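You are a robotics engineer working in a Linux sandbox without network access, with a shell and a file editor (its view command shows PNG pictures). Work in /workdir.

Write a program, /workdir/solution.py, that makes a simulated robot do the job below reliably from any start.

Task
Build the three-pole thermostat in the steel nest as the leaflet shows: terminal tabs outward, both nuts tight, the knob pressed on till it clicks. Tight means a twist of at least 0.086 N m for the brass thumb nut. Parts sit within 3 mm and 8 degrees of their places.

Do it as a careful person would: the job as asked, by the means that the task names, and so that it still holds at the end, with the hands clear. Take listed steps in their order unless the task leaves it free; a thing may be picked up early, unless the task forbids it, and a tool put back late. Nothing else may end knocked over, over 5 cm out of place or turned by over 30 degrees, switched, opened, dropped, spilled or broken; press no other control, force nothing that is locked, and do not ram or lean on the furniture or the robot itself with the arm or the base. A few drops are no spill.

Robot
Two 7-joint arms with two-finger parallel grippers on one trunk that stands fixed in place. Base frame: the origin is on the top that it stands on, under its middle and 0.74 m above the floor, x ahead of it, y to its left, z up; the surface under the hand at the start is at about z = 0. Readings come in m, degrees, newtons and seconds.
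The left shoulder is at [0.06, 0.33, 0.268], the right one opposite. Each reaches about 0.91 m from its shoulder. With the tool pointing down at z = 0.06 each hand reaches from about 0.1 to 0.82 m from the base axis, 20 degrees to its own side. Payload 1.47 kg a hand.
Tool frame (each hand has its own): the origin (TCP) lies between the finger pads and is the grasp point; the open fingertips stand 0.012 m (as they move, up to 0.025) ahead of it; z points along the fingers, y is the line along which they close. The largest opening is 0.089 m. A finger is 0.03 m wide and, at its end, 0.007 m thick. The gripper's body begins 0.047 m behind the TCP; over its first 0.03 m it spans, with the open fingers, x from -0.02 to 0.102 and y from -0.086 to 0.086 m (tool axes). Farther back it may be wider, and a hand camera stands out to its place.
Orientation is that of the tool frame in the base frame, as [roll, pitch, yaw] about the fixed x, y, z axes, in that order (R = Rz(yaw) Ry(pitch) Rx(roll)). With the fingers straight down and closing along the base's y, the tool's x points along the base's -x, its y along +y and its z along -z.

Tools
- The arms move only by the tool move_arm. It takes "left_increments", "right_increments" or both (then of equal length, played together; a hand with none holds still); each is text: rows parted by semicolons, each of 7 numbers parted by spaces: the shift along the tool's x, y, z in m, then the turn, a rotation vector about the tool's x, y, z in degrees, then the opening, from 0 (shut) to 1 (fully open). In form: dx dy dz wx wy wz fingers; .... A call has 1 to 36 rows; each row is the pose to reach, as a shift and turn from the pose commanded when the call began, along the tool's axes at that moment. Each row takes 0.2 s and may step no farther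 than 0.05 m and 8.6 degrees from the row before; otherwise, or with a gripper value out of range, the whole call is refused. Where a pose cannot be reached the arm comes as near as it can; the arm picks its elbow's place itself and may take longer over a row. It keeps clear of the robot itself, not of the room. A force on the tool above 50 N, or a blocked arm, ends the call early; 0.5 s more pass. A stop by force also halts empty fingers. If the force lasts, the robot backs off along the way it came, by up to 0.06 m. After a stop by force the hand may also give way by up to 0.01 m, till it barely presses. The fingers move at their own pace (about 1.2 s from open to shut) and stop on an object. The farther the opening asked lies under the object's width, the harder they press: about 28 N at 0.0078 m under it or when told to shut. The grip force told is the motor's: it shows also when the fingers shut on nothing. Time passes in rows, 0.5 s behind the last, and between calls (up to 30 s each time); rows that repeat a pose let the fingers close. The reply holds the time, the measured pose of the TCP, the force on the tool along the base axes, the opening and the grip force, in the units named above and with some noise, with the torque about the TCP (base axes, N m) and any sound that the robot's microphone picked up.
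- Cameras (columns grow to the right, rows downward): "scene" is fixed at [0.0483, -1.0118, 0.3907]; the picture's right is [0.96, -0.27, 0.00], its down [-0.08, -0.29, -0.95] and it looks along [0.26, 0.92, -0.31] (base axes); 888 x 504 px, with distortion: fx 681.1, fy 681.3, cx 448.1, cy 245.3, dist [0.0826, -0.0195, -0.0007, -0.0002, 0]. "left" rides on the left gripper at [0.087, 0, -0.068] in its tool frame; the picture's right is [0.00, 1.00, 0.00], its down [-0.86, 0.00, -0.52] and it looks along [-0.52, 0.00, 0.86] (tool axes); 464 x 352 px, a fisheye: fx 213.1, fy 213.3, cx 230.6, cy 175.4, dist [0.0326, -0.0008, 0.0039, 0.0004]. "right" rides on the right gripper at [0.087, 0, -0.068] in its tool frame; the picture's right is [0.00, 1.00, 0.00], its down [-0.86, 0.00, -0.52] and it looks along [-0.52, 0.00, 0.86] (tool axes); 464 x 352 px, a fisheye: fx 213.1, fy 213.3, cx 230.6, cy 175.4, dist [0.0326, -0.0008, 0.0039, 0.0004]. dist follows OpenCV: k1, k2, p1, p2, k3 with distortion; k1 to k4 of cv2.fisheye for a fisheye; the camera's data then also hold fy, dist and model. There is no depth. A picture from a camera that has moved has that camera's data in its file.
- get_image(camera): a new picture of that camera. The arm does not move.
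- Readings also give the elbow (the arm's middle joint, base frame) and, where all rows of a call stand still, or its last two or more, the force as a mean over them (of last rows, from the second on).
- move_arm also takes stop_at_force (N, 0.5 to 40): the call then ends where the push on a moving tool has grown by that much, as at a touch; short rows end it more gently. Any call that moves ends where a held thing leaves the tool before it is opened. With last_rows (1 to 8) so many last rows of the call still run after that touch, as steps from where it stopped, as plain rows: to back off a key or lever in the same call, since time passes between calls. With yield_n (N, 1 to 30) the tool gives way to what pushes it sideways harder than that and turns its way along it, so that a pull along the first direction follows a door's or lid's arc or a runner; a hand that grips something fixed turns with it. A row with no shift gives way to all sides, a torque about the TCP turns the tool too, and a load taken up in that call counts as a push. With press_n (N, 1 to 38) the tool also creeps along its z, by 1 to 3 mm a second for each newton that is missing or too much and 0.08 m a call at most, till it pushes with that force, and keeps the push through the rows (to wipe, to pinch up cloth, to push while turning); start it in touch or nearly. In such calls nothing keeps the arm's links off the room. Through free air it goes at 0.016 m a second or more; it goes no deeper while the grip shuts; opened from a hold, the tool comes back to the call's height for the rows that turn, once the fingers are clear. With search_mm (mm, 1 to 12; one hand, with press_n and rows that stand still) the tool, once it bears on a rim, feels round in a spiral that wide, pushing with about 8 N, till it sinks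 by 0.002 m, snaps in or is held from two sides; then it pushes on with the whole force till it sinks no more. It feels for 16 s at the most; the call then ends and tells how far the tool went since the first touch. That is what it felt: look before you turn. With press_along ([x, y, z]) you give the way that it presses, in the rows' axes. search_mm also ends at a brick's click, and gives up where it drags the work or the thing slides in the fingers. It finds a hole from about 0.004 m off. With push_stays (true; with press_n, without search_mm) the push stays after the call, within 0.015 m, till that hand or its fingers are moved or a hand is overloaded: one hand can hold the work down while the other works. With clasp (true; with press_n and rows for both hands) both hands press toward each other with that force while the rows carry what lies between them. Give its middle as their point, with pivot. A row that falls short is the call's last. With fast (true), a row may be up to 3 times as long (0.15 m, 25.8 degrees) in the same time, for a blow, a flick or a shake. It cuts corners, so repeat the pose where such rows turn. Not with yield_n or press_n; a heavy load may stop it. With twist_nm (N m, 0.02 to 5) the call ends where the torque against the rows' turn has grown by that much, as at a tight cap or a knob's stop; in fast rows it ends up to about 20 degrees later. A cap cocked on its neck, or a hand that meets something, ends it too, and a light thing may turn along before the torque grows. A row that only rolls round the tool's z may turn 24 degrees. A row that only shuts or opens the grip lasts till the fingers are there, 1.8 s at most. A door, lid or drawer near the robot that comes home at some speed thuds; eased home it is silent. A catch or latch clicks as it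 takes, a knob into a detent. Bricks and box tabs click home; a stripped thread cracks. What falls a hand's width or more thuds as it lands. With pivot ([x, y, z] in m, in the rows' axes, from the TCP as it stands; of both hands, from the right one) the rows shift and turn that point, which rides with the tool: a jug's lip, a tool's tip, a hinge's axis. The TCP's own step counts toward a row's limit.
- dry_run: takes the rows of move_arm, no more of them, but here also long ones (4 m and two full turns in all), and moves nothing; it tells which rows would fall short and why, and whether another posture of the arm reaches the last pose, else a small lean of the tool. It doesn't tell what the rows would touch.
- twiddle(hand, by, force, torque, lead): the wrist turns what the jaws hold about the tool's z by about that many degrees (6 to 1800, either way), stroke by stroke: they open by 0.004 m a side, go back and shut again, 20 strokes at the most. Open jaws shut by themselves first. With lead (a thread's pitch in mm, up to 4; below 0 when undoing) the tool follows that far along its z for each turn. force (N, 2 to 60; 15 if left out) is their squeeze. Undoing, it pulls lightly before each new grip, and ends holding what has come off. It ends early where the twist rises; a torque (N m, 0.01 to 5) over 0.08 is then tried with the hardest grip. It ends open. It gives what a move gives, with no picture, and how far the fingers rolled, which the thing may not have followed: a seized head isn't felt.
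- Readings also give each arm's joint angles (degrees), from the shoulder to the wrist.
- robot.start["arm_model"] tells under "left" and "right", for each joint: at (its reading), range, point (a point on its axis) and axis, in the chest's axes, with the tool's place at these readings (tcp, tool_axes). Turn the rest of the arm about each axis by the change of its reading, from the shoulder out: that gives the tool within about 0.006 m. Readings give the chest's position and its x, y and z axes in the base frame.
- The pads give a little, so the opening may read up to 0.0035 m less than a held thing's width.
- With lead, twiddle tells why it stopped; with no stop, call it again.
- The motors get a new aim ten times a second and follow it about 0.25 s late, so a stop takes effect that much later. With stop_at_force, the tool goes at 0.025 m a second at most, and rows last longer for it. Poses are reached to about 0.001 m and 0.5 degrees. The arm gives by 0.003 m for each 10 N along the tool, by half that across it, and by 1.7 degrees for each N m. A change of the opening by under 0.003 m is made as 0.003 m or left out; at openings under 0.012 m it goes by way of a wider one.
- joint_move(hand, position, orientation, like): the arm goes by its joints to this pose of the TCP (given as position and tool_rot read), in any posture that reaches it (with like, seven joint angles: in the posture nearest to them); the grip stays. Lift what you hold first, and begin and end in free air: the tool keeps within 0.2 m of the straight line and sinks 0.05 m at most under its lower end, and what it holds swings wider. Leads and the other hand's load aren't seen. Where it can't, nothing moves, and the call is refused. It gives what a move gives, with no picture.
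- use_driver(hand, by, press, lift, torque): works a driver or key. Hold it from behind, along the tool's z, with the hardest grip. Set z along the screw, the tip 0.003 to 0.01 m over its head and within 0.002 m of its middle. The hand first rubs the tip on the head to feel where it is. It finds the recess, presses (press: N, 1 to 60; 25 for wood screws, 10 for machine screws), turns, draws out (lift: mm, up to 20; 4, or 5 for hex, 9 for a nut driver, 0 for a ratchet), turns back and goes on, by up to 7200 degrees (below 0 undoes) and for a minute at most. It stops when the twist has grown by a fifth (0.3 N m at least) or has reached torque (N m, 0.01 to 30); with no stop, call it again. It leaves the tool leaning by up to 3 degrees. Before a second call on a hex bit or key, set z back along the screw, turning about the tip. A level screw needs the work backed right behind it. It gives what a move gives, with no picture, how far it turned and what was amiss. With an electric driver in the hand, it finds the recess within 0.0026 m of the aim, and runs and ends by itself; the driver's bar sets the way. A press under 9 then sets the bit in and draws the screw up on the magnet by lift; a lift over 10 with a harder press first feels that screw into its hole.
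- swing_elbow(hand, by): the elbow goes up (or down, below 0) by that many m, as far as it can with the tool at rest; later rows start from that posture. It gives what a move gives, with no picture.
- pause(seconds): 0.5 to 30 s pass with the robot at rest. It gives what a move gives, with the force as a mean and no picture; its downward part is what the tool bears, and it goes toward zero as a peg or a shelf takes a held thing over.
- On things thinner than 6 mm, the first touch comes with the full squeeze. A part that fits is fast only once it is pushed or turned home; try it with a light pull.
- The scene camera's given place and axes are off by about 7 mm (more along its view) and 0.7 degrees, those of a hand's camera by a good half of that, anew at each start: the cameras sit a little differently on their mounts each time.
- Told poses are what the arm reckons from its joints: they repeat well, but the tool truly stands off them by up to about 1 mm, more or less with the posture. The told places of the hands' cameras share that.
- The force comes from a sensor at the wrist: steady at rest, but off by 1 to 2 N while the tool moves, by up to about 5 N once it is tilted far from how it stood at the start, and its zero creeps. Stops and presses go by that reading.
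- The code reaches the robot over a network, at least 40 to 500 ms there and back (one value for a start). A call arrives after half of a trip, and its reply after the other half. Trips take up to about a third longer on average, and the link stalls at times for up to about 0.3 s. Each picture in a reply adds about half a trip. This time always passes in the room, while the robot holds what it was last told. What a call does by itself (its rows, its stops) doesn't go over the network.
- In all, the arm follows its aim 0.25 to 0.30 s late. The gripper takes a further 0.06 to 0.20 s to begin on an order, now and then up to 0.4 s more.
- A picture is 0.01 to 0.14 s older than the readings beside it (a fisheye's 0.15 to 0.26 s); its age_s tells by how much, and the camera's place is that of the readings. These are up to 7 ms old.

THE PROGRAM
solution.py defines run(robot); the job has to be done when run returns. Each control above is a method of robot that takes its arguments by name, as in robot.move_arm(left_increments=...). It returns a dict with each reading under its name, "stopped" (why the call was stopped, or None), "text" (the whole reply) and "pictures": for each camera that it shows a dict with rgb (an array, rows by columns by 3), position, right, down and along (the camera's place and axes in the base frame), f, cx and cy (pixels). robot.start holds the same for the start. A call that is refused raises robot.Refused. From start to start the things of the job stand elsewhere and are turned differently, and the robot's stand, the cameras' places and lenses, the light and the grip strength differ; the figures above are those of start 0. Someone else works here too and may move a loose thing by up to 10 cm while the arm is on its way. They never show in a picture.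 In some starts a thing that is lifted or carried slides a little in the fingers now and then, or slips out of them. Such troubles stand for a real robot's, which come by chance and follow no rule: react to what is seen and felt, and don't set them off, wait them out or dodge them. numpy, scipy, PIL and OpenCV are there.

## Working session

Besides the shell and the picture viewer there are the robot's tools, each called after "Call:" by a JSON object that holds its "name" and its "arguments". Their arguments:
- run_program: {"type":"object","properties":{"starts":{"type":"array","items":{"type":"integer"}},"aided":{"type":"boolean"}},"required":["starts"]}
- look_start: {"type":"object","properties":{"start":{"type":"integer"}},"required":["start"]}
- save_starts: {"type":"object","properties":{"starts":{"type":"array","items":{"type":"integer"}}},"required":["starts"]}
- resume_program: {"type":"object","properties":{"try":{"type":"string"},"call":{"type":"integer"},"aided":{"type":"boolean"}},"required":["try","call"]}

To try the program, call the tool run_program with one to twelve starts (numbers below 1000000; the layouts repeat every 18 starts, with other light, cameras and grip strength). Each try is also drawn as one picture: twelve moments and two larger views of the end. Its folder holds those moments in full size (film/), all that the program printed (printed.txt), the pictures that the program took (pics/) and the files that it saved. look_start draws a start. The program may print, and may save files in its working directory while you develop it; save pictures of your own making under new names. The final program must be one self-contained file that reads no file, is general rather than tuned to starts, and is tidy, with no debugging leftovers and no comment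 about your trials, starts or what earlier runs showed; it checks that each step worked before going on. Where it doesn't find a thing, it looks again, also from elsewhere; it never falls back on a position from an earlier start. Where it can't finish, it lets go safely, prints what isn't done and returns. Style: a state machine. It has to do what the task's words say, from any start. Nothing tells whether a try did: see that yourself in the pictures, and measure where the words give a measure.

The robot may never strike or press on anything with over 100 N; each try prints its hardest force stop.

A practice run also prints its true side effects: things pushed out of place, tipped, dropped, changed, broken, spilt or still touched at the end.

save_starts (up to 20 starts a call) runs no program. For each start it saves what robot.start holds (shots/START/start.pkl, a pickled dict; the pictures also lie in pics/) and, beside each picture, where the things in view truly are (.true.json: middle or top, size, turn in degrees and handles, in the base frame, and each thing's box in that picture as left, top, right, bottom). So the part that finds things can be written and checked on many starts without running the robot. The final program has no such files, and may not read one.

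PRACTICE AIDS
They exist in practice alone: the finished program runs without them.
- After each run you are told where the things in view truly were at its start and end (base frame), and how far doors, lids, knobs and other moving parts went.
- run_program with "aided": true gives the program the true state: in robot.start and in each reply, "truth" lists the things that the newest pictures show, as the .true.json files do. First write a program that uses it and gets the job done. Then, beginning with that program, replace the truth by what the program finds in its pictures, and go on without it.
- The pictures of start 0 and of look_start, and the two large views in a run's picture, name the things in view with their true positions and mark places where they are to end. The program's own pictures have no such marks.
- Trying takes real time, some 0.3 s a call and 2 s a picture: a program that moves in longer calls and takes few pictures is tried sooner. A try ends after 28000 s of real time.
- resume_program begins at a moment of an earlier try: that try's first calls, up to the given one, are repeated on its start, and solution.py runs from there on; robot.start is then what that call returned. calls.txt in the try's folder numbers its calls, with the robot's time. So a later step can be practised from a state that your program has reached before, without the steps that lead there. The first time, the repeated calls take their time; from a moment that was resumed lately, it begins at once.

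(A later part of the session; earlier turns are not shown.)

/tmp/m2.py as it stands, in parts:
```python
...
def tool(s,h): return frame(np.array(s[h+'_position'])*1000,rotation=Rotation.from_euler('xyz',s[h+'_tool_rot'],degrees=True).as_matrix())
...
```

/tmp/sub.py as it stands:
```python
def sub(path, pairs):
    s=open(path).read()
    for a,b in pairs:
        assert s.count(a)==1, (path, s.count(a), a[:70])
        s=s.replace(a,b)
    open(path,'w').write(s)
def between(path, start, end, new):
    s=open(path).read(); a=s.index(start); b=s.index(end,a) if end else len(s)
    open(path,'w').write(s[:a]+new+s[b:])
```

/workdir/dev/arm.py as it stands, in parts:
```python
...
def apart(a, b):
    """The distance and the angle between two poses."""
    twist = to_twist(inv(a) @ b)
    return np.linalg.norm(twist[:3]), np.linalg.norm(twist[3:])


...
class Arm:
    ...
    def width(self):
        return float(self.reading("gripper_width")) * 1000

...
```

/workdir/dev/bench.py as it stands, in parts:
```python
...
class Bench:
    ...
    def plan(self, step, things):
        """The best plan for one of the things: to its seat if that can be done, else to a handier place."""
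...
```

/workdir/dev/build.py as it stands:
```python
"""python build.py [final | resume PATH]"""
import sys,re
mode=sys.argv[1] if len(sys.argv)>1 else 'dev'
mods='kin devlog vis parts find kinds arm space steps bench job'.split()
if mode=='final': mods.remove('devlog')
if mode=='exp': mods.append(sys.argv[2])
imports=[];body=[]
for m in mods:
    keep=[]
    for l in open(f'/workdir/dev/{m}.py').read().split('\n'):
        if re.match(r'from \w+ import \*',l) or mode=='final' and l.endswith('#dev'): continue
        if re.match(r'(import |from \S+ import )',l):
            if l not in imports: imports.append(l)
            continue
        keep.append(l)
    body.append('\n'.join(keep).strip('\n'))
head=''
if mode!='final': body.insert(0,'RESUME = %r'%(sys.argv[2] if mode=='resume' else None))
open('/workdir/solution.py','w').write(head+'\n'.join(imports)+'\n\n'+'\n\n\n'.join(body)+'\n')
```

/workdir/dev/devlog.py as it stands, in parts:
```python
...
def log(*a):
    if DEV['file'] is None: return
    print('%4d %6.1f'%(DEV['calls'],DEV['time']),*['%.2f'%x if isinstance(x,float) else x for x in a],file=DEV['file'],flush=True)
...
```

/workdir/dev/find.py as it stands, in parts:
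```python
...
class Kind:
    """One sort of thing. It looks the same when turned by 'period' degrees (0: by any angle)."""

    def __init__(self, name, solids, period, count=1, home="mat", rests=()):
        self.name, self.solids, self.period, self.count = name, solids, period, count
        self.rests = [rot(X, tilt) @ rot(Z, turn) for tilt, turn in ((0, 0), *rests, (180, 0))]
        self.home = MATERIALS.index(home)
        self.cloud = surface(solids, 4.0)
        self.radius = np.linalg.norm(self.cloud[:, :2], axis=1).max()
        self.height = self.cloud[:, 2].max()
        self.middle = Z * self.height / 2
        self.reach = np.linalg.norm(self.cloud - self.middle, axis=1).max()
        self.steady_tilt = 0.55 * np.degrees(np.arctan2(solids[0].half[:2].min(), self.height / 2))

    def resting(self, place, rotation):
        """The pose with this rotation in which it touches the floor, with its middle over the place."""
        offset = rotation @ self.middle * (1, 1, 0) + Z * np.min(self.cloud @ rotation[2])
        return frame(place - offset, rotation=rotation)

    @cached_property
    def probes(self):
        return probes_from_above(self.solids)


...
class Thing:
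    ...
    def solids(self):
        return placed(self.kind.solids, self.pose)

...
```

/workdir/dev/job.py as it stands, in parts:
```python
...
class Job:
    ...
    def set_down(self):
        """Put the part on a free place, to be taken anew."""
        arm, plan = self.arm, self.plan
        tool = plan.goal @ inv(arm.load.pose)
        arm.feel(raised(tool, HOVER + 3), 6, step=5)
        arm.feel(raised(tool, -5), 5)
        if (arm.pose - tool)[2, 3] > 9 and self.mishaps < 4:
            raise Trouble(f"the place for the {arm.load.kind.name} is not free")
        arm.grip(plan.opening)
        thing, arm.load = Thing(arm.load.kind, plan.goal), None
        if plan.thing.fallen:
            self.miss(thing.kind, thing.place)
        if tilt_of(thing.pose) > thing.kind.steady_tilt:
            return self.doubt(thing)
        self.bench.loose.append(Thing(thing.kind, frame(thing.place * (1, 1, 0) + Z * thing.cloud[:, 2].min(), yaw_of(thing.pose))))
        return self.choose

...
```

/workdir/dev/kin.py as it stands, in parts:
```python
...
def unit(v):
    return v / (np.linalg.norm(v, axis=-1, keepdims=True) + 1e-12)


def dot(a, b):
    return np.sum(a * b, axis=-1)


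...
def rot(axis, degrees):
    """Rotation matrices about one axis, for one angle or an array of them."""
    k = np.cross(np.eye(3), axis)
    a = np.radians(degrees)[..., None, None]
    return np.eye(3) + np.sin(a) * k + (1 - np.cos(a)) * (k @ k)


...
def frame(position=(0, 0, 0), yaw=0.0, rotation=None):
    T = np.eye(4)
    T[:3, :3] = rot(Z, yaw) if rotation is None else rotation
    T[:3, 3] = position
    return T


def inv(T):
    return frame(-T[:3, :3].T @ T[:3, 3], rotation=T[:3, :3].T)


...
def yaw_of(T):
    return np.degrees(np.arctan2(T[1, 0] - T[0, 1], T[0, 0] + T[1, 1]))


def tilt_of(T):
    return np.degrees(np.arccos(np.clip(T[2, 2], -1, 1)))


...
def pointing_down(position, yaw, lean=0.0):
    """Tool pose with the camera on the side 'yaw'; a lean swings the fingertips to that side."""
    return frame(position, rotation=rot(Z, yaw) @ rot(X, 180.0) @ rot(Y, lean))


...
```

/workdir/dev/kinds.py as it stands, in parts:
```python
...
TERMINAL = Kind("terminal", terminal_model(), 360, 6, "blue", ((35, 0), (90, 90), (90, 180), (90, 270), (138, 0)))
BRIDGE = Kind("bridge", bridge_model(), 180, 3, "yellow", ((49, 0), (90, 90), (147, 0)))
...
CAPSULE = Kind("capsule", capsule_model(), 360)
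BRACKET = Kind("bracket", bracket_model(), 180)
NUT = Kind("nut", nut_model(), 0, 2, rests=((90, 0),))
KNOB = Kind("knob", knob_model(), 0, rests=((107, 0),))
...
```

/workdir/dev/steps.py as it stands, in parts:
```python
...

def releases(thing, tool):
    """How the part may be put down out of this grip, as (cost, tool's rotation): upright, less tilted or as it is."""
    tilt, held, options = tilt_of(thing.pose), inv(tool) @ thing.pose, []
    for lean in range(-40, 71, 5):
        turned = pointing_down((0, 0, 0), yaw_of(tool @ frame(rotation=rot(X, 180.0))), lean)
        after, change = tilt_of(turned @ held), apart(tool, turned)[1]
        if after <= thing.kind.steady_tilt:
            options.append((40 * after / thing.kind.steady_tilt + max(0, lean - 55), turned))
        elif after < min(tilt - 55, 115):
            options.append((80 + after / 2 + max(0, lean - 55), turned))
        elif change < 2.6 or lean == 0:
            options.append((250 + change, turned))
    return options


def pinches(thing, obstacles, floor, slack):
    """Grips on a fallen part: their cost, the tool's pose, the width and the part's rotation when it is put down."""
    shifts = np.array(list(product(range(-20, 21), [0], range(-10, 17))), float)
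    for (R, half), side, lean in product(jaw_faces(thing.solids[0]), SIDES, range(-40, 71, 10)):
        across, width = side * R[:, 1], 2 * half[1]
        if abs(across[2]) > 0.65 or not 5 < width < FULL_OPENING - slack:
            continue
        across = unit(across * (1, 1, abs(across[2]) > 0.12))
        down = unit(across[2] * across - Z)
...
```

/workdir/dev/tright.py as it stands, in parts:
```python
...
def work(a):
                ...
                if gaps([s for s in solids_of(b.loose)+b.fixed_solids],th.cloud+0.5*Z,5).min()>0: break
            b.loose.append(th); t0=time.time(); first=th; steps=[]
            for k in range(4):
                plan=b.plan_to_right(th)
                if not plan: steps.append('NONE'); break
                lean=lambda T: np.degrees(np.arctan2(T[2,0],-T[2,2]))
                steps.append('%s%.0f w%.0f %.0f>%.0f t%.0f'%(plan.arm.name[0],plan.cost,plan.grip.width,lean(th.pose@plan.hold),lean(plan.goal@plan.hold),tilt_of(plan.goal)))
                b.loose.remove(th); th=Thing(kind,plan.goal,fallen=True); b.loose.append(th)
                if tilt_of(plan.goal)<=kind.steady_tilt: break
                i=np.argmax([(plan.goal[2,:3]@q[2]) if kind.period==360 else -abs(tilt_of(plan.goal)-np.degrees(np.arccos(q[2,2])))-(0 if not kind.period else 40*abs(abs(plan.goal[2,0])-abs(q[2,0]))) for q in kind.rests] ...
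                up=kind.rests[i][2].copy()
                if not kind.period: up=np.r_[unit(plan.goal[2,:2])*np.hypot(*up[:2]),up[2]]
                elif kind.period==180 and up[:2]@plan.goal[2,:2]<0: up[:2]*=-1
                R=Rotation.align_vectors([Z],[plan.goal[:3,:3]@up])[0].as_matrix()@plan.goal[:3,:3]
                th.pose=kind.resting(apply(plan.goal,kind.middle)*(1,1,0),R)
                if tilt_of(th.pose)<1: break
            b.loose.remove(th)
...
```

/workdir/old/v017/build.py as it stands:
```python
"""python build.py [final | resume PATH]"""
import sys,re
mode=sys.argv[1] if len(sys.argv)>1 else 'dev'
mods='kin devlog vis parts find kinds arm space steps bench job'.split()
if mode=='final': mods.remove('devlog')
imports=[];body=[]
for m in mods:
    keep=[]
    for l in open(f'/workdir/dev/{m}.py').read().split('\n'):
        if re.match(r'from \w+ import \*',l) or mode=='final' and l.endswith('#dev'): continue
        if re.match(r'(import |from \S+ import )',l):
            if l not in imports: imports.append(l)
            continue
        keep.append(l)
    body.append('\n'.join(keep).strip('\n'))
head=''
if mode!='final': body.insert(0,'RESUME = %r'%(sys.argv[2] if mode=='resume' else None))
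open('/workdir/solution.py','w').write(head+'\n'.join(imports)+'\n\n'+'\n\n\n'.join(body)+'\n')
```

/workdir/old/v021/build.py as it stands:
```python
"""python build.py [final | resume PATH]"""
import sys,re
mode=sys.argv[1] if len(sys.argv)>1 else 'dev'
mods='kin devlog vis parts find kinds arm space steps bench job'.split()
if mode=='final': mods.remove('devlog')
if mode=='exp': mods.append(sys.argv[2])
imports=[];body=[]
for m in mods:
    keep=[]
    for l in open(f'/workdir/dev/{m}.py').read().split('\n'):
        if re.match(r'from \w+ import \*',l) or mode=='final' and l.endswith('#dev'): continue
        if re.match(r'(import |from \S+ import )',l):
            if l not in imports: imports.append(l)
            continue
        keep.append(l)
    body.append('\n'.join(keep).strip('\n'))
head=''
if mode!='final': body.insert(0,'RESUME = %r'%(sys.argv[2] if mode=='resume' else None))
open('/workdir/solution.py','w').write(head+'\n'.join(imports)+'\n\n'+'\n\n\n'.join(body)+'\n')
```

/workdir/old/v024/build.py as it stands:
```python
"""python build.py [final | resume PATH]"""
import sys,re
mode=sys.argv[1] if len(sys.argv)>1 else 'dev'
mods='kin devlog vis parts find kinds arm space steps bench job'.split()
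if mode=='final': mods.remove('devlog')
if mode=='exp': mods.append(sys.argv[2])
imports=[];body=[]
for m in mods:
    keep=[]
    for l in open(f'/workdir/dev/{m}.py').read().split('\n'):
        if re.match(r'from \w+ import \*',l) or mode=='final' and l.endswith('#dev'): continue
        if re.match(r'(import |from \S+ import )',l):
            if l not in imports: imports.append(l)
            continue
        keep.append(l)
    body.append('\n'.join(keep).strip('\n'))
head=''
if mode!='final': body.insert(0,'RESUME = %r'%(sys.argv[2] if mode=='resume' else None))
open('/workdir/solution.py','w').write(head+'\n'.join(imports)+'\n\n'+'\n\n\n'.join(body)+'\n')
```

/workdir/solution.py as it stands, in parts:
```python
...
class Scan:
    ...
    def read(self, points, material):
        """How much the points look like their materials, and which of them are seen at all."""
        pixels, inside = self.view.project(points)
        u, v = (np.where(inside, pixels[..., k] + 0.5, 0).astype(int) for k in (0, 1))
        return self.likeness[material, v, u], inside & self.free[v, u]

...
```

```bash
cd /workdir/dev; PYTHONPATH=/tmp python - <<'EOF'
from sub import *
sub('find.py',[("""        self.steady_tilt = 0.55 * np.degrees(np.arctan2(solids[0].half[:2].min(), self.height / 2))
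""",""),
("""    @cached_property
    def probes(self):""",'''    def settled(self, rotations):
        """The tilt at which the thing comes to rest when it is let go in each of the rotations."""
        centre = np.average([s.pose[:3, 3] for s in self.solids], axis=0, weights=[np.prod(s.half) for s in self.solids])
        levers, ups = self.cloud - centre, np.array(rotations)[:, 2, :3]
        for _ in range(80):
            foot = levers[np.argmin(ups @ levers.T, axis=1)]
            ups = unit(ups + 0.04 * unit(foot - dot(foot, ups)[:, None] * ups))
        return np.degrees(np.arccos(ups[:, 2]))

    @cached_property
    def probes(self):''')])
between('steps.py','def releases(','def pinches(','''def releases(thing, tool):
    """How the part may be put down out of this grip, as (cost, tool's rotation): upright, less tilted or as it is."""
    leans, yaw, options = range(-45, 76, 5), yaw_of(tool @ frame(rotation=rot(X, 180.0))), []
    tools = [pointing_down((0, 0, 0), yaw, lean) for lean in leans]
    poses = [turned @ inv(tool) @ thing.pose for turned in tools]
    ends = ndimage.maximum_filter1d(thing.kind.settled(poses), 3)
    for lean, turned, pose, end in list(zip(leans, tools, poses, ends))[1:-1]:
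        change, fall = apart(tool, turned)[1], abs(tilt_of(pose) - end)
        if end < max(6, tilt_of(thing.pose) - 30) and fall < 40:
            options.append((1.5 * fall + (80 + end / 2) * (end > 6) + max(0, lean - 55), turned))
        elif change < 2.6 or lean == 0:
            options.append((250 + change, turned))
    return options


''')
sub('job.py',[("        if tilt_of(thing.pose) > thing.kind.steady_tilt:","        if thing.kind.settled([thing.pose])[0] > 6:")])
sub('tright.py',[("if tilt_of(plan.goal)<=kind.steady_tilt: break","if kind.settled([plan.goal])[0]<6: break")])
EOF
python - <<'EOF'
from steps import *
for k in (TERMINAL,BRIDGE,NUT,KNOB,BRACKET,CAPSULE):
    for ax in (X,Y): print(k.name,k.settled([rot(ax,t) for t in range(0,360,15)]).round().astype(int))
EOF
export OMP_NUM_THREADS=1 OPENBLAS_NUM_THREADS=1; time timeout 570 python tright.py 0 3 4 5 | grep -v "brid t49\|term t35"
```

```text
terminal [  1   1  38  36  36  36 138 138 138 139 140 179 179 179  92  91  90  89  90  91  91  90  91   1]
terminal [  1   1  89  91  91  91  90  89  89  90  90 179 179 179  90  90  89  89  90  91  91  91  89   1]
bridge [  0   2  52  52  51  50  51 147 148 149 149 178 180 178 149 149 148 147  51  50  51  52  52   2]
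bridge [  0   1  92  88  89  88  91  89  88  90  92 179 180 179  92  90  88  89  91  88  89  88  92   1]
nut [  0   1   2   1  92  89  90  91  88 179 178 179 180 179 178 179  88  91  90  89  92   1   2   1]
nut [  0   1   2   1  92  89  90  91  88 179 178 179 180 179 178 179  88  91  90  89  92   1   2   1]
knob [  0   1   2   0   2 110 112 109 110 179 178 179 180 179 178 179 110 109 112 110   2   0   2   1]
knob [  0   1   2   0   2 110 112 109 110 179 178 179 180 179 178 179 110 109 112 110   2   0   2   1]
bracket [  0   1   0   1  29  90  90 125 126 123 124 125 180 125 124 123 126 125  90  90  29   1   0   1]
bracket [  0   2   2   1   0   1  90 150 150 150 148 150 180 150 148 150 150 150  90   1   0   1   2   2]
capsule [  1   1   2   1   1   2 179 178 179 179 179 179 179 179 179 179 179 179   9   1   1   1   1   1]
capsule [  1   1   1   1   1   1 179 179 179 179 179 179 179 179 179 179 179 179 179   1   1   1   1   1]
 0 term t90 [1. 0.] at [234. -50.] z0 room 17: l295 w18 10>10 t90 | l98 w9 -0>70 t20 3s
 0 term t90 [ 0. -1.] at [ 262. -102.] z0 room 22: l70 w9 -10>60 t20 2s
 0 term t90 [-1. -0.] at [235. -10.] z0 room 6: NONE 1s
 0 term t138 [0.  0.7] at [262. -89.] z0 room 10: l210 w9 60>-15 t63 | l41 w9 -0>-35 t0 6s
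 0 brid t90 [1. 0.] at [333.  10.] z0 room 42: l75 w14 50>-40 t0 3s
 0 brid t147 [0.  0.5] at [311.  -6.] z0 room 60: l171 w12 50>-35 t62 | r37 w12 0>50 t1 7s
 0 nut t90 [0. 1.] at [ 385. -170.] z0 room 4: l309 w10 0>-0 t90 | l99 w15 -10>60 t20 4s
 0 knob t107 [0. 1.] at [ 406. -175.] z0 room 12: r141 w40 -10>65 t32 2s
 0 knob t180 [0. 0.] at [ 429. -231.] z0 room 37: r204 w40 -20>50 t110 | r108 w40 -30>60 t17 6s
 3 term t90 [1. 0.] at [639.  35.] z0 room 13: l108 w9 -0>70 t20 1s
 3 term t90 [ 0. -1.] at [615.   5.] z0 room 2: r296 w9 0>0 t90 | r64 w9 -10>60 t20 3s
 3 term t90 [-1. -0.] at [565. -77.] z0 room 27: l293 w18 -10>-10 t90 | r105 w9 40>-30 t20 3s
 3 term t138 [0.  0.7] at [576.  75.] z0 room 11: l187 w9 70>-25 t43 | l30 w9 0>35 t0 5s
 3 brid t90 [1. 0.] at [437. -92.] z0 room 16: r70 w14 50>-40 t0 3s
 3 brid t147 [0.  0.5] at [408. -94.] z0 room 11: r174 w12 -30>65 t52 | r38 w12 0>50 t1 9s
 3 nut t90 [0. 1.] at [249.  57.] z0 room 25: l112 w15 -10>60 t20 2s
 3 knob t107 [0. 1.] at [289.  96.] z0 room 29: r105 w40 -30>60 t17 1s
 3 knob t180 [0. 0.] at [291.  66.] z0 room 24: l200 w40 0>70 t110 | l100 w40 -30>60 t17 7s
 4 term t90 [1. 0.] at [340. -98.] z0 room 36: r100 w9 0>70 t20 2s
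 4 term t90 [ 0. -1.] at [384.  71.] z0 room 7: l282 w18 -10>-10 t90 | l75 w9 -10>60 t20 3s
 4 term t90 [-1. -0.] at [298. -65.] z0 room 37: r110 w9 0>70 t20 1s
 4 term t138 [0.  0.7] at [316.   4.] z0 room 8: l230 w9 50>-25 t63 | r37 w9 0>35 t0 5s
 4 brid t90 [1. 0.] at [453. -72.] z0 room 16: r75 w14 50>-40 t0 2s
 4 brid t147 [0.  0.5] at [ 439. -184.] z0 room 5: r170 w12 -30>65 t52 | r40 w12 10>-35 t4 10s
 4 nut t90 [0. 1.] at [ 484. -274.] z0 room 21: r100 w15 -10>60 t20 2s
 4 knob t107 [0. 1.] at [ 486. -139.] z0 room 3: NONE 1s
 4 knob t180 [0. 0.] at [ 447. -244.] z0 room 5: r208 w40 -10>60 t110 | r110 w40 -30>60 t17 8s
 5 term t90 [1. 0.] at [390. -39.] z0 room 29: r123 w9 40>-30 t20 1s
 5 term t90 [ 0. -1.] at [ 296. -103.] z0 room 9: l96 w9 -0>70 t20 1s
 5 term t90 [-1. -0.] at [397. -45.] z0 room 24: l124 w9 40>-30 t20 1s
 5 term t138 [0.  0.7] at [239. -77.] z0 room 23: l175 w9 -20>70 t48 | l28 w9 0>35 t0 5s
 5 brid t90 [1. 0.] at [393.   9.] z0 room 26: l76 w14 50>-40 t0 3s
 5 brid t147 [0.  0.5] at [419.   9.] z0 room 5: r176 w12 -30>65 t52 | r35 w12 0>50 t1 9s
 5 nut t90 [0. 1.] at [649. -99.] z0 room 31: r104 w15 0>70 t20 2s
 5 knob t107 [0. 1.] at [ 743. -109.] z0 room 29: r101 w40 -30>60 t17 1s
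 5 knob t180 [0. 0.] at [ 663. -107.] z0 room 48: r197 w40 -20>50 t110 | r101 w40 -30>60 t17 5s
real	1m19.865s
user	2m34.637s
sys	0m0.845s
```

```bash
cd /workdir/dev; python build.py exp xrec; python -c "import ast;ast.parse(open('/workdir/solution.py').read())"; python -m pyflakes /workdir/solution.py 2>&1 | head
```

```text
python3.13: No module named pyflakes
```

Call:
{"name": "run_program", "arguments": {"starts": [0,1,2,4], "aided": true}}

```text
start 0: the program ran to its end; ended at 1773 s after 542 calls; force stops 0; side effects: none; picture: runs/027_start0/film.png
truly, at the start (base frame, m): ceramic switch body middle [0.222, 0.233, 0.036], turned -124.0 degrees; brass terminal middle [0.195, 0.076, 0.013], turned -107.0 degrees; brass terminal middle [0.185, 0.032, 0.013], turned -102.0 degrees; brass terminal middle [0.176, -0.011, 0.013], turned -97.0 degrees; brass terminal middle [0.24, 0.065, 0.013], turned -107.0 degrees; brass terminal middle [0.23, 0.022, 0.013], turned -102.0 degrees; brass terminal middle [0.221, -0.021, 0.013], turned -97.0 degrees; contact bridge middle [0.404, 0.064, 0.02], turned -59.0 degrees; contact bridge middle [0.425, 0.025, 0.02], turned -63.0 degrees; contact bridge middle [0.445, -0.013, 0.02], turned -67.0 degrees; pusher yoke middle [0.222, -0.238, 0.005], turned 136.0 degrees; sensor capsule middle [0.492, -0.486, 0.008], turned -2.0 degrees; spindle bracket middle [0.331, -0.487, 0.016], turned -163.0 degrees; brass thumb nut middle [0.334, -0.254, 0.005], turned 84.0 degrees; brass thumb nut middle [0.395, -0.363, 0.005], turned 162.0 degrees; dial knob middle [0.413, -0.23, 0.01], turned 33.0 degrees
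truly, at the end (base frame, m): ceramic switch body middle [0.33, -0.15, 0.048], turned -90.0 degrees; brass terminal middle [0.306, -0.17, 0.029], turned -90.0 degrees; brass terminal middle [0.354, -0.169, 0.029], turned 89.0 degrees; brass terminal middle [0.354, -0.131, 0.029], turned 90.0 degrees; brass terminal middle [0.243, -0.025, 0.009], turned 100.0 degrees; brass terminal middle [0.306, -0.132, 0.029], turned -90.0 degrees; brass terminal middle [0.235, -0.045, 0.009], turned -115.0 degrees; contact bridge middle [0.404, 0.064, 0.02], turned -59.0 degrees; contact bridge middle [0.425, 0.025, 0.02], turned -63.0 degrees; contact bridge middle [0.445, -0.013, 0.02], turned -67.0 degrees; pusher yoke middle [0.222, -0.238, 0.005], turned 136.0 degrees; sensor capsule middle [0.492, -0.486, 0.008], turned -2.0 degrees; spindle bracket middle [0.331, -0.487, 0.016], turned -163.0 degrees; brass thumb nut middle [0.334, -0.254, 0.005], turned 84.0 degrees; brass thumb nut middle [0.395, -0.363, 0.005], turned 162.0 degrees; dial knob middle [0.413, -0.23, 0.01], turned 33.0 degrees
carry: let go on purpose
grasp: the fingers did not get hold of the terminal
carry: let go on purpose
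grasp: the fingers did not get hold of the terminal
grasp: the fingers did not get hold of the terminal
search: no free way for the left hand
search: no free way for the right hand
search: no free way for the left hand
search: no free way for the right hand
Not done: terminal 5, terminal 6, bridge 1, bridge 2, bridge 3, yoke, capsule, bracket, nut 1, nut 2, knob

start 1: the program ran to its end; ended at 1987 s after 846 calls; force stops 0; side effects: none; picture: runs/027_start1/film.png
truly, at the start (base frame, m): ceramic switch body middle [0.42, 0.32, 0.036], turned 54.0 degrees; brass terminal middle [0.183, 0.194, 0.013], turned -78.0 degrees; brass terminal middle [0.195, 0.151, 0.013], turned -73.0 degrees; brass terminal middle [0.207, 0.108, 0.013], turned -68.0 degrees; brass terminal middle [0.227, 0.206, 0.013], turned -78.0 degrees; brass terminal middle [0.239, 0.163, 0.013], turned -73.0 degrees; brass terminal middle [0.251, 0.121, 0.013], turned -68.0 degrees; contact bridge middle [0.384, 0.157, 0.02], turned -75.0 degrees; contact bridge middle [0.394, 0.114, 0.02], turned -79.0 degrees; contact bridge middle [0.403, 0.071, 0.02], turned -83.0 degrees; pusher yoke middle [0.387, -0.336, 0.005], turned -133.0 degrees; sensor capsule middle [0.159, -0.082, 0.008], turned -39.0 degrees; spindle bracket middle [0.38, -0.23, 0.016], turned 155.0 degrees; brass thumb nut middle [0.264, -0.116, 0.005], turned 66.0 degrees; brass thumb nut middle [0.182, -0.259, 0.005], turned 15.0 degrees; dial knob middle [0.353, -0.135, 0.01], turned -6.0 degrees
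truly, at the end (base frame, m): ceramic switch body middle [0.33, -0.05, 0.048], turned 90.0 degrees; brass terminal middle [0.305, -0.05, 0.029], turned -90.0 degrees; brass terminal middle [0.353, -0.07, 0.029], turned 90.0 degrees; brass terminal middle [0.353, -0.031, 0.029], turned 90.0 degrees; brass terminal middle [0.306, -0.069, 0.029], turned -93.0 degrees; brass terminal middle [0.305, -0.031, 0.029], turned -90.0 degrees; brass terminal middle [0.353, -0.05, 0.029], turned 90.0 degrees; contact bridge middle [0.329, -0.05, 0.036], turned -90.0 degrees; contact bridge middle [0.329, -0.069, 0.036], turned 91.0 degrees; contact bridge middle [0.511, 0.271, 0.006], turned 150.0 degrees; pusher yoke middle [0.387, -0.336, 0.005], turned -133.0 degrees; sensor capsule middle [0.159, -0.082, 0.008], turned -39.0 degrees; spindle bracket middle [0.38, -0.23, 0.016], turned 155.0 degrees; brass thumb nut middle [0.264, -0.116, 0.005], turned 66.0 degrees; brass thumb nut middle [0.182, -0.259, 0.005], turned 15.0 degrees; dial knob middle [0.353, -0.135, 0.01], turned -6.0 degrees
carry: let go on purpose
carry: let go on purpose
carry: stopped in row 14 (left hand): the held thing left the tool; the commanded pose is now the measured one
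carry: let go on purpose
grasp: the fingers did not get hold of the bridge
carry: stopped in row 12 (left hand): the held thing left the tool; the commanded pose is now the measured one
carry: let go on purpose
carry: stopped in row 11 (left hand): the held thing left the tool; the commanded pose is now the measured one
carry: the left hand does not get there
carry: the left hand does not get there
carry: the left hand does not get there
carry: the left hand does not get there
inspect: the left hand does not get there
inspect: move_arm was refused: row 1 steps farther than a row can; nothing moved
inspect: the left hand does not get there
inspect: move_arm was refused: row 1 steps farther than a row can; nothing moved
inspect: move_arm was refused: row 1 steps farther than a row can; nothing moved
inspect: move_arm was refused: row 1 steps farther than a row can; nothing moved
Not done: bridge 3, yoke, capsule, bracket, nut 1, nut 2, knob

start 2: the program ran to its end; ended at 2479 s after 908 calls; force stops 0; side effects: none; picture: runs/027_start2/film.png
truly, at the start (base frame, m): ceramic switch body middle [0.266, 0.337, 0.036], turned 144.0 degrees; brass terminal middle [0.225, 0.053, 0.013], turned -89.0 degrees; brass terminal middle [0.229, 0.008, 0.013], turned -84.0 degrees; brass terminal middle [0.234, -0.036, 0.013], turned -79.0 degrees; brass terminal middle [0.271, 0.057, 0.013], turned -89.0 degrees; brass terminal middle [0.275, 0.013, 0.013], turned -84.0 degrees; brass terminal middle [0.279, -0.032, 0.013], turned -79.0 degrees; contact bridge middle [0.481, 0.132, 0.02], turned -74.0 degrees; contact bridge middle [0.491, 0.09, 0.02], turned -78.0 degrees; contact bridge middle [0.501, 0.047, 0.02], turned -82.0 degrees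; pusher yoke middle [0.286, -0.297, 0.005], turned -143.0 degrees; sensor capsule middle [0.227, -0.144, 0.008], turned -88.0 degrees; spindle bracket middle [0.487, -0.315, 0.016], turned -40.0 degrees; brass thumb nut middle [0.436, -0.108, 0.005], turned 42.0 degrees; brass thumb nut middle [0.336, -0.18, 0.005], turned -59.0 degrees; dial knob middle [0.346, -0.414, 0.01], turned -52.0 degrees
truly, at the end (base frame, m): ceramic switch body middle [0.38, -0.1, 0.048], turned 90.0 degrees; brass terminal middle [0.404, -0.119, 0.029], turned 91.0 degrees; brass terminal middle [0.356, -0.08, 0.029], turned -90.0 degrees; brass terminal middle [0.404, -0.099, 0.029], turned 90.0 degrees; brass terminal middle [0.356, -0.118, 0.029], turned -90.0 degrees; brass terminal middle [0.404, -0.081, 0.029], turned 90.0 degrees; brass terminal middle [0.356, -0.099, 0.029], turned -90.0 degrees; contact bridge middle [0.38, -0.099, 0.036], turned -90.0 degrees; contact bridge middle [0.38, -0.081, 0.035], turned -90.0 degrees; contact bridge middle [0.38, -0.119, 0.035], turned -90.0 degrees; pusher yoke middle [0.38, -0.1, 0.055], turned -90.0 degrees; sensor capsule middle [0.382, -0.099, 0.064], turned -91.0 degrees; spindle bracket middle [0.38, -0.099, 0.084], turned -90.0 degrees; brass thumb nut middle [0.502, -0.18, 0.005], turned 113.0 degrees; brass thumb nut middle [0.336, -0.18, 0.005], turned -59.0 degrees; dial knob middle [0.346, -0.414, 0.01], turned -52.0 degrees
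carry: let go on purpose
carry: let go on purpose
inspect: no free way for the right hand
approach: no free way for the right hand
grasp: the fingers did not get hold of the terminal
carry: let go on purpose
carry: let go on purpose
carry: let go on purpose
Not done: nut 1, nut 2, knob

start 4: the program ran to its end; ended at 2036 s after 842 calls; force stops 0; side effects: none; picture: runs/027_start4/film.png
truly, at the start (base frame, m): ceramic switch body middle [0.5, 0.165, 0.036], turned -30.0 degrees; brass terminal middle [0.318, 0.08, 0.013], turned -110.0 degrees; brass terminal middle [0.305, 0.037, 0.013], turned -105.0 degrees; brass terminal middle [0.293, -0.005, 0.013], turned -100.0 degrees; brass terminal middle [0.362, 0.067, 0.013], turned -110.0 degrees; brass terminal middle [0.35, 0.025, 0.013], turned -105.0 degrees; brass terminal middle [0.337, -0.018, 0.013], turned -100.0 degrees; contact bridge middle [0.484, -0.022, 0.02], turned -80.0 degrees; contact bridge middle [0.489, -0.066, 0.02], turned -84.0 degrees; contact bridge middle [0.494, -0.11, 0.02], turned -88.0 degrees; pusher yoke middle [0.466, -0.432, 0.005], turned -156.0 degrees; sensor capsule middle [0.405, -0.316, 0.008], turned 103.0 degrees; spindle bracket middle [0.233, -0.218, 0.016], turned 103.0 degrees; brass thumb nut middle [0.656, -0.473, 0.005], turned 172.0 degrees; brass thumb nut middle [0.218, -0.341, 0.005], turned -149.0 degrees; dial knob middle [0.517, -0.241, 0.01], turned -172.0 degrees
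truly, at the end (base frame, m): ceramic switch body middle [0.38, -0.2, 0.048], turned -90.0 degrees; brass terminal middle [0.404, -0.219, 0.029], turned 90.0 degrees; brass terminal middle [0.356, -0.219, 0.029], turned -89.0 degrees; contact bridge middle [0.38, -0.219, 0.036], turned -90.0 degrees; pusher yoke middle [0.38, -0.199, 0.056], turned -90.0 degrees; sensor capsule middle [0.251, -0.083, 0.008], turned 164.0 degrees; spindle bracket middle [0.2, -0.155, 0.011], turned -88.0 degrees; brass thumb nut middle [0.656, -0.473, 0.005], turned 172.0 degrees; brass thumb nut middle [0.218, -0.341, 0.005], turned -149.0 degrees; dial knob middle [0.517, -0.241, 0.01], turned -172.0 degrees
carry: let go on purpose
carry: let go on purpose
carry: let go on purpose
carry: let go on purpose
inspect: no free way for the left hand
carry: no free way for the right hand
carry: no free way for the right hand
carry: no free way for the right hand
carry: no free way for the right hand
carry: stopped in row 8 (right hand): the held thing left the tool; the commanded pose is now the measured one
Not done: bracket, nut 1, nut 2, knob
```

```bash
cd /workdir/dev; cat > ls.sh <<'EOF'
#!/bin/bash
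# ls.sh RUN_startN FROM TO : stray log
awk -v a=${2:-0} -v b=${3:-9999} '$1>=a && $1<=b' /workdir/runs/$1/log.txt | grep "studied\|TROUBLE\|tilted\|DROP\|plan.*\*\|plan.*None\|give_up\|leant\| rolled \|lies\|suspects \[\[\|NOT SEATED\|width.*off\|go_on${X:+\|$X}" | grep -v "width 1[04].[0-9]0 \|width 9.[89]\|width 13.9\|~ twiddle" | sed 's/array//; s/  */ /g; s/^ \([0-9]*\) [0-9.]* /\1 /; s/stopped in row.*left the tool.*/LEFT TOOL/' | cut -c1-${W:-165}
EOF
chmod +x ls.sh; ./ls.sh 027_start0 | head -50
```

```text
29 plan left body(221,233,56|0.95) (8.5, 32, 35.0, 0.0) 22.50 cost 120.67 None [492.18 248.39 0. -0. -0. 55.6 ] leans 0.00 0.00
40 width 8.40 tool off [-0.23 0.11 0.25 0.1 -0. -0.17]
47 ~ move_arm {'stop_at_force': 5} z 56.9 F [-0.1, -0.3, -1.4] w 8.4 ["stopped in row 13 (left hand): the force on the tool changed by as much as was asked; the comm
56 width 54.00 tool off [ 0.29 -0.07 -0.37 0.1 0.2 0.04]
63 ~ move_arm {'stop_at_force': 6} z 40.4 F [0.0, -0.3, -1.4] w 54.0 ["stopped in row 17 (left hand): the force on the tool changed by as much as was asked; the comm
68 == go_on switch body
77 DROPPING terminal 1 [245.24 -46.71 109.2 ]
79 TROUBLE let go on purpose
96 ~ move_arm {'stop_at_force': 6} z 62.4 F [-0.1, 0.3, 0.6] w 10.0 ["stopped in row 13 (left hand): the force on the tool changed by as much as was asked; the comma
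100 ~ move_arm {'stop_at_force': 6} z 55.6 F [-0.1, 0.2, 0.7] w 10.0 ["stopped in row 11 (left hand): the force on the tool changed by as much as was asked; the comm
105 == go_on terminal 1
120 ~ move_arm {'stop_at_force': 6} z 61.3 F [-0.3, 0.3, 0.8] w 10.0 ["stopped in row 12 (left hand): the force on the tool changed by as much as was asked; the comm
124 ~ move_arm {'stop_at_force': 6} z 54.3 F [0.1, -0.1, 0.8] w 10.0 ["stopped in row 12 (left hand): the force on the tool changed by as much as was asked; the comm
129 == go_on terminal 2
144 ~ move_arm {'stop_at_force': 6} z 61.9 F [-0.3, -0.2, 0.5] w 10.0 ["stopped in row 13 (left hand): the force on the tool changed by as much as was asked; the com
148 ~ move_arm {'stop_at_force': 6} z 55.0 F [0.0, 0.1, 1.0] w 10.0 ["stopped in row 12 (left hand): the force on the tool changed by as much as was asked; the comma
153 == go_on terminal 3
161 width 0.00 tool off [ 0.49 -0.36 0.41 0. 0.1 -0.12]
161 TROUBLE the fingers did not get hold of the terminal
174 DROPPING terminal 4 [238.71 -33.64 103.76]
176 TROUBLE let go on purpose
192 ~ move_arm {'stop_at_force': 6} z 61.6 F [0.1, 0.5, 1.0] w 10.0 ["stopped in row 13 (left hand): the force on the tool changed by as much as was asked; the comma
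196 ~ move_arm {'stop_at_force': 6} z 60.0 F [0.1, 0.2, 0.1] w 10.0 ["stopped in row 7 (left hand): the force on the tool changed by as much as was asked; the comman
201 == go_on terminal 4
207 plan right term(242,-46,-103|0.76) (10, 12.5, 0.0, 0.0) 24 cost 58.11 None [ 490.32 -191.6 0. 0. -0. -102.97] leans -15.00 -15.00
224 studied [241.72 -43.56 4. ] 3 ('term(242,-43,-97|0.68)', 7.0, ([241.64, -44.17, 12.84]))
224 plan right term(244,-76,-107|0.69) (10, 12.5, 0.0, 0.0) 24 cost 57.56 None [ 490.32 -191.6 0. -0. 0. -106.67] leans -15.00 -15.00
242 studied [243.8 -75.85 0. ] 3 ('nut(240,-98,172|0.27)', 77.0, ([240.48, -93.55, 2.55]))
242 plan right term*(242,-43,-97|0.68) (9.4, 0, 0.0, 0.0) 18.40 cost 60.19 None [ 491. -190.81 0.64 7.48 4.41 -141.86] leans 0.00 5.00
245 lies [ 0.14 -0.27 0. -0. 0. -0.41] 0.78 43
248 ~ move_arm {'stop_at_force': 9} z 56.8 F [-0.4, -0.1, 2.5] w 18.4 ["stopped in row 3 (right hand): the force on the tool changed by as much as was asked; the com
248 width 18.40 tool off [ -0.87 1.41 -17.37 0.4 -0.3 0.22]
248 TROUBLE the fingers did not get hold of the terminal
252 plan right term(241,-45,-101|0.72) (10, 12.5, 0.0, 0.0) 24 cost 54.12 None [ 490.32 -191.6 0. 0. 0. -101.34] leans -15.00 -15.00
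268 studied [242.04 -44.24 4. ] 3 ('term(243,-43,-98|0.72)', 5.0, ([242.3 , -43.39, 13.39]))
268 plan right term(242,-43,-98|0.72) (10, 12.5, 0.0, 0.0) 24 cost 52.39 None [ 490.32 -191.6 0. -0. -0. -98.4 ] leans -15.00 -15.00
275 ~ move_arm {'stop_at_force': 9} z 56.5 F [0.2, 0.8, 2.8] w 24.0 ["stopped in row 3 (right hand): the force on the tool changed by as much as was asked; the comma
275 width 24.00 tool off [ -1.46 1.47 -11.78 -0.05 0.1 -0.2 ]
275 TROUBLE the fingers did not get hold of the terminal
279 true tilted [('term', [243, -25, 9], 90), ('term', [235, -45, 9], 90)]
296 studied [250.1 -30.13 4. ] 3 ('term(245,-35,-103|0.78)', 89.0, ([246.92, -26.04, 8.52]))
296 plan left term(252,-58,-93|0.70) (10, 12.5, 0.0, 0.0) 24 cost 57.30 None [ 170.66 -110.25 0. 0. 0. -93.43] leans 15.00 15.00
314 studied [244.38 -52.61 0. ] 3 ('term(243,-52,-70|0.91)', 90.0, ([239.4 , -43.38, 8.62]))
320 suspects [[368.0, 4.0, -1.0], [342.0, 54.0, -1.0]]
331 studied [341.65 54.3 -1. ] 3 ('term(335,68,134|0.06)', 91.0, ([341.2 , 74.74, 3.45]))
343 studied [368.37 4.37 -1. ] 3 ('term(391,-5,-147|0.34)', 33.0, ([387.78, -1.33, 18.79]))
348 TROUBLE no free way for the left hand
368 TROUBLE no free way for the right hand
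382 TROUBLE no free way for the left hand
398 suspects [[343.0, 85.0, 7.0]]
```

```bash
cd /workdir/dev; ./ls.sh 027_start1 | head -70
```

```text
39 width 54.10 tool off [ 0.1 -0.05 -0.17 -0.2 -0. 0.01]
46 ~ move_arm {'stop_at_force': 6} z 40.5 F [-0.3, 0.5, -1.8] w 54.1 ["stopped in row 16 (left hand): the force on the tool changed by as much as was asked; the comm
51 == go_on switch body
60 DROPPING terminal 1 [258.78 108.52 131.41]
62 TROUBLE let go on purpose
66 true tilted [('term', [255, 116, 9], 90)]
82 ~ move_arm {'stop_at_force': 6} z 63.4 F [-0.3, -0.5, 0.1] w 9.9 ["stopped in row 12 (right hand): the force on the tool changed by as much as was asked; the comm
86 ~ move_arm {'stop_at_force': 6} z 56.3 F [0.1, 0.0, -0.3] w 9.9 ["stopped in row 11 (right hand): the force on the tool changed by as much as was asked; the comma
91 == go_on terminal 1
104 ~ move_arm {'stop_at_force': 6} z 61.7 F [-0.4, -0.4, 0.3] w 9.9 ["stopped in row 12 (right hand): the force on the tool changed by as much as was asked; the com
108 ~ move_arm {'stop_at_force': 6} z 54.8 F [0.1, -0.7, -0.2] w 9.9 ["stopped in row 13 (right hand): the force on the tool changed by as much as was asked; the com
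113 == go_on terminal 2
128 ~ move_arm {'stop_at_force': 6} z 62.9 F [-0.6, -0.7, 0.5] w 9.9 ["stopped in row 12 (right hand): the force on the tool changed by as much as was asked; the com
132 ~ move_arm {'stop_at_force': 6} z 56.0 F [0.2, -0.5, 0.0] w 9.9 ["stopped in row 12 (right hand): the force on the tool changed by as much as was asked; the comm
137 == go_on terminal 3
150 studied [264.77 115.38 4. ] 3 ('term(261,108,-83|0.85)', 92.0, ([259.55, 117.43, 8.68]))
162 DROPPING terminal 4 [233.53 158.48 123.18]
164 TROUBLE let go on purpose
168 true tilted [('term', [252, 147, 14], 90), ('term', [255, 116, 9], 90)]
179 studied [252.3 139.72 4. ] 3 ('term(243,145,-77|0.93)', 90.0, ([252.29, 146.91, 7.7 ]))
179 plan left term(187,195,-78|0.91) (10, 10, 0.0, -7) 24 cost 60.89 None [491.59 275.39 0. -0. -0. -33.27] leans -30.00 -30.00
190 studied [188.15 192.28 4. ] 3 ('term(188,194,-80|0.86)', 5.0, ([187.66, 194.46, 12.63]))
190 plan left term(188,194,-80|0.86) (10, 10, 0.0, -7) 24 cost 51.37 None [491.59 275.39 0. 0. 0. -34.77] leans -30.00 -30.00
203 ~ move_arm {'stop_at_force': 5} z 40.0 F [0.1, 0.3, 1.1] w 9.9 ["stopped in row 14 (left hand): the force on the tool changed by as much as was asked; the comman
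213 TROUBLE LEFT TOOL
217 true tilted [('term', [533, 122, 10], 90), ('term', [252, 147, 14], 90), ('term', [255, 116, 9], 90)]
217 plan left term(529,118,94|0.72) (10, 6, 0.0, 0.0) 24 cost 74.85 None [491.68 195.39 0. 0. 0. 139.27] leans 0.00 0.00
231 studied [531.64 122.56 0. ] 3 ('term(524,125,-97|0.73)', 95.0, ([533.31, 123.22, 4.38]))
231 plan left term*(243,145,-77|0.93) (9.4, 0, 0.0, 0.0) 18.40 cost 101.01 None [493.21 238. 1.61 -6.73 -25.34 145.85] leans 0.00 70.00
234 lies [ 0.37 0.35 -0. -0. 0. 0.26] 0.89 39
244 ~ move_arm {'stop_at_force': 5} z 25.4 F [-0.6, 0.3, 0.5] w 9.9 ["stopped in row 14 (left hand): the force on the tool changed by as much as was asked; the comma
250 true tilted [('term', [533, 122, 10], 90), ('term', [255, 119, 9], 90)]
262 studied [495.58 238.61 0. ] 3 ('term(494,239,149|0.84)', 2.0, ([494.67, 239.4 , 8.26]))
277 ~ move_arm {'stop_at_force': 6} z 61.9 F [0.2, -0.2, 1.0] w 9.9 ["stopped in row 13 (left hand): the force on the tool changed by as much as was asked; the comma
281 ~ move_arm {'stop_at_force': 6} z 57.1 F [-0.4, 0.4, 0.8] w 9.9 ["stopped in row 10 (left hand): the force on the tool changed by as much as was asked; the comma
286 == go_on terminal 4
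286 plan left term*(261,108,-83|0.85) (9.4, 0, 0.0, 0.0) 18.40 cost 127.95 None [493.7 238.08 1.76 10.09 -20.28 51.72] leans 0.00 70.00
290 lies [ 0.52 1.81 -0. -0. -0. 0.21] 0.77 41
301 ~ move_arm {'stop_at_force': 5} z 32.7 F [-0.4, -0.1, 0.7] w 9.9 ["stopped in row 14 (left hand): the force on the tool changed by as much as was asked; the comm
307 true tilted [('term', [533, 122, 10], 90)]
318 ~ move_arm {'stop_at_force': 6} z 64.7 F [0.3, 0.6, 1.0] w 9.9 ["stopped in row 13 (left hand): the force on the tool changed by as much as was asked; the comman
322 ~ move_arm {'stop_at_force': 6} z 62.0 F [0.2, 0.5, 0.8] w 9.9 ["stopped in row 9 (left hand): the force on the tool changed by as much as was asked; the command
327 == go_on terminal 5
327 plan left term*(524,125,-97|0.73) (9.4, 0, 0.0, 0.0) 18.40 cost 307.20 None [482.78 197.11 6.62 -63.63 83.17 -71.49] leans 20.00 20.00
332 lies [ 0.59 -0.72 -0. 0. 0. -0.07] 0.83 30
341 ~ move_arm {'stop_at_force': 5} z 28.8 F [-0.5, 0.1, 1.0] w 9.9 ["stopped in row 15 (left hand): the force on the tool changed by as much as was asked; the comma
346 true tilted [('term', [491, 195, 10], 90)]
355 studied [491.68 195.39 0. ] 3 ('term(500,194,75|0.79)', 89.0, ([490.95, 195.64, 3.86]))
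355 plan left term*(500,194,75|0.79) (9.4, 0, 0.0, 0.0) 18.40 cost 85.65 None [491.98 196.85 0.82 -0.96 -13.69 164.27] leans -10.00 70.00
362 lies [-0. -0.79 0. 0. 0. 0.71] 0.89 39
371 ~ move_arm {'stop_at_force': 5} z 23.7 F [-0.4, 0.1, 0.7] w 9.9 ["stopped in row 13 (left hand): the force on the tool changed by as much as was asked; the comma
390 studied [493.01 197.15 0. ] 3 ('term(492,198,165|0.83)', 1.0, ([492.04, 197.62, 8.13]))
404 ~ move_arm {'stop_at_force': 6} z 65.7 F [-0.2, 0.4, 0.8] w 9.9 ["stopped in row 12 (left hand): the force on the tool changed by as much as was asked; the comma
408 ~ move_arm {'stop_at_force': 6} z 61.7 F [-0.1, 0.5, 0.5] w 9.9 ["stopped in row 10 (left hand): the force on the tool changed by as much as was asked; the comma
413 == go_on terminal 6
423 DROPPING bridge 1 [404.35 81.02 122.24]
425 TROUBLE let go on purpose
429 true tilted [('brid', [415, 96, 10], 90), ('brid', [399, 57, 10], 90)]
441 ~ move_arm {'stop_at_force': 6} z 74.5 F [-0.8, 0.0, 0.8] w 13.9 ["stopped in row 12 (left hand): the force on the tool changed by as much as was asked; the comm
445 ~ move_arm {'stop_at_force': 6} z 67.6 F [-0.6, 0.1, 0.8] w 13.9 ["stopped in row 12 (left hand): the force on the tool changed by as much as was asked; the comm
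450 == go_on bridge 1
465 studied [402.51 71.28 4. ] 3 ('brid(394,72,110|0.83)', 90.0, ([399.3 , 57.25, 8.83]))
469 plan left brid*(394,72,110|0.83) (14.0, 0, 0.0, 0.0) 23.00 cost 293.67 None [486.52 289.92 6.15 83.04 -59.83 83.71] leans -0.00 -0.00
471 lies [ 0.78 -0.2 0. -0. 0. -1.11] 0.80 86
474 ~ move_arm {'stop_at_force': 9} z 41.2 F [-1.1, 0.3, 1.2] w 23.1 ["stopped in row 4 (left hand): the force on the tool changed by as much as was asked; the comma
474 width 23.10 tool off [ 0.17 -0.32 -12.45 0. -0. -0.06]
474 TROUBLE the fingers did not get hold of the bridge
478 true tilted [('brid', [418, 96, 10], 90), ('brid', [399, 57, 10], 90)]
488 studied [418.8 87.01 4. ] 3 ('brid(418,112,91|0.92)', 89.0, ([417.78, 96.58, 8.47]))
488 plan left brid*(418,112,91|0.92) (14.0, 0, 0.0, 0.0) 23.00 cost 79.59 None [492.49 196.19 0.45 1.64 -4.06 45.58] leans -30.00 55.00
```

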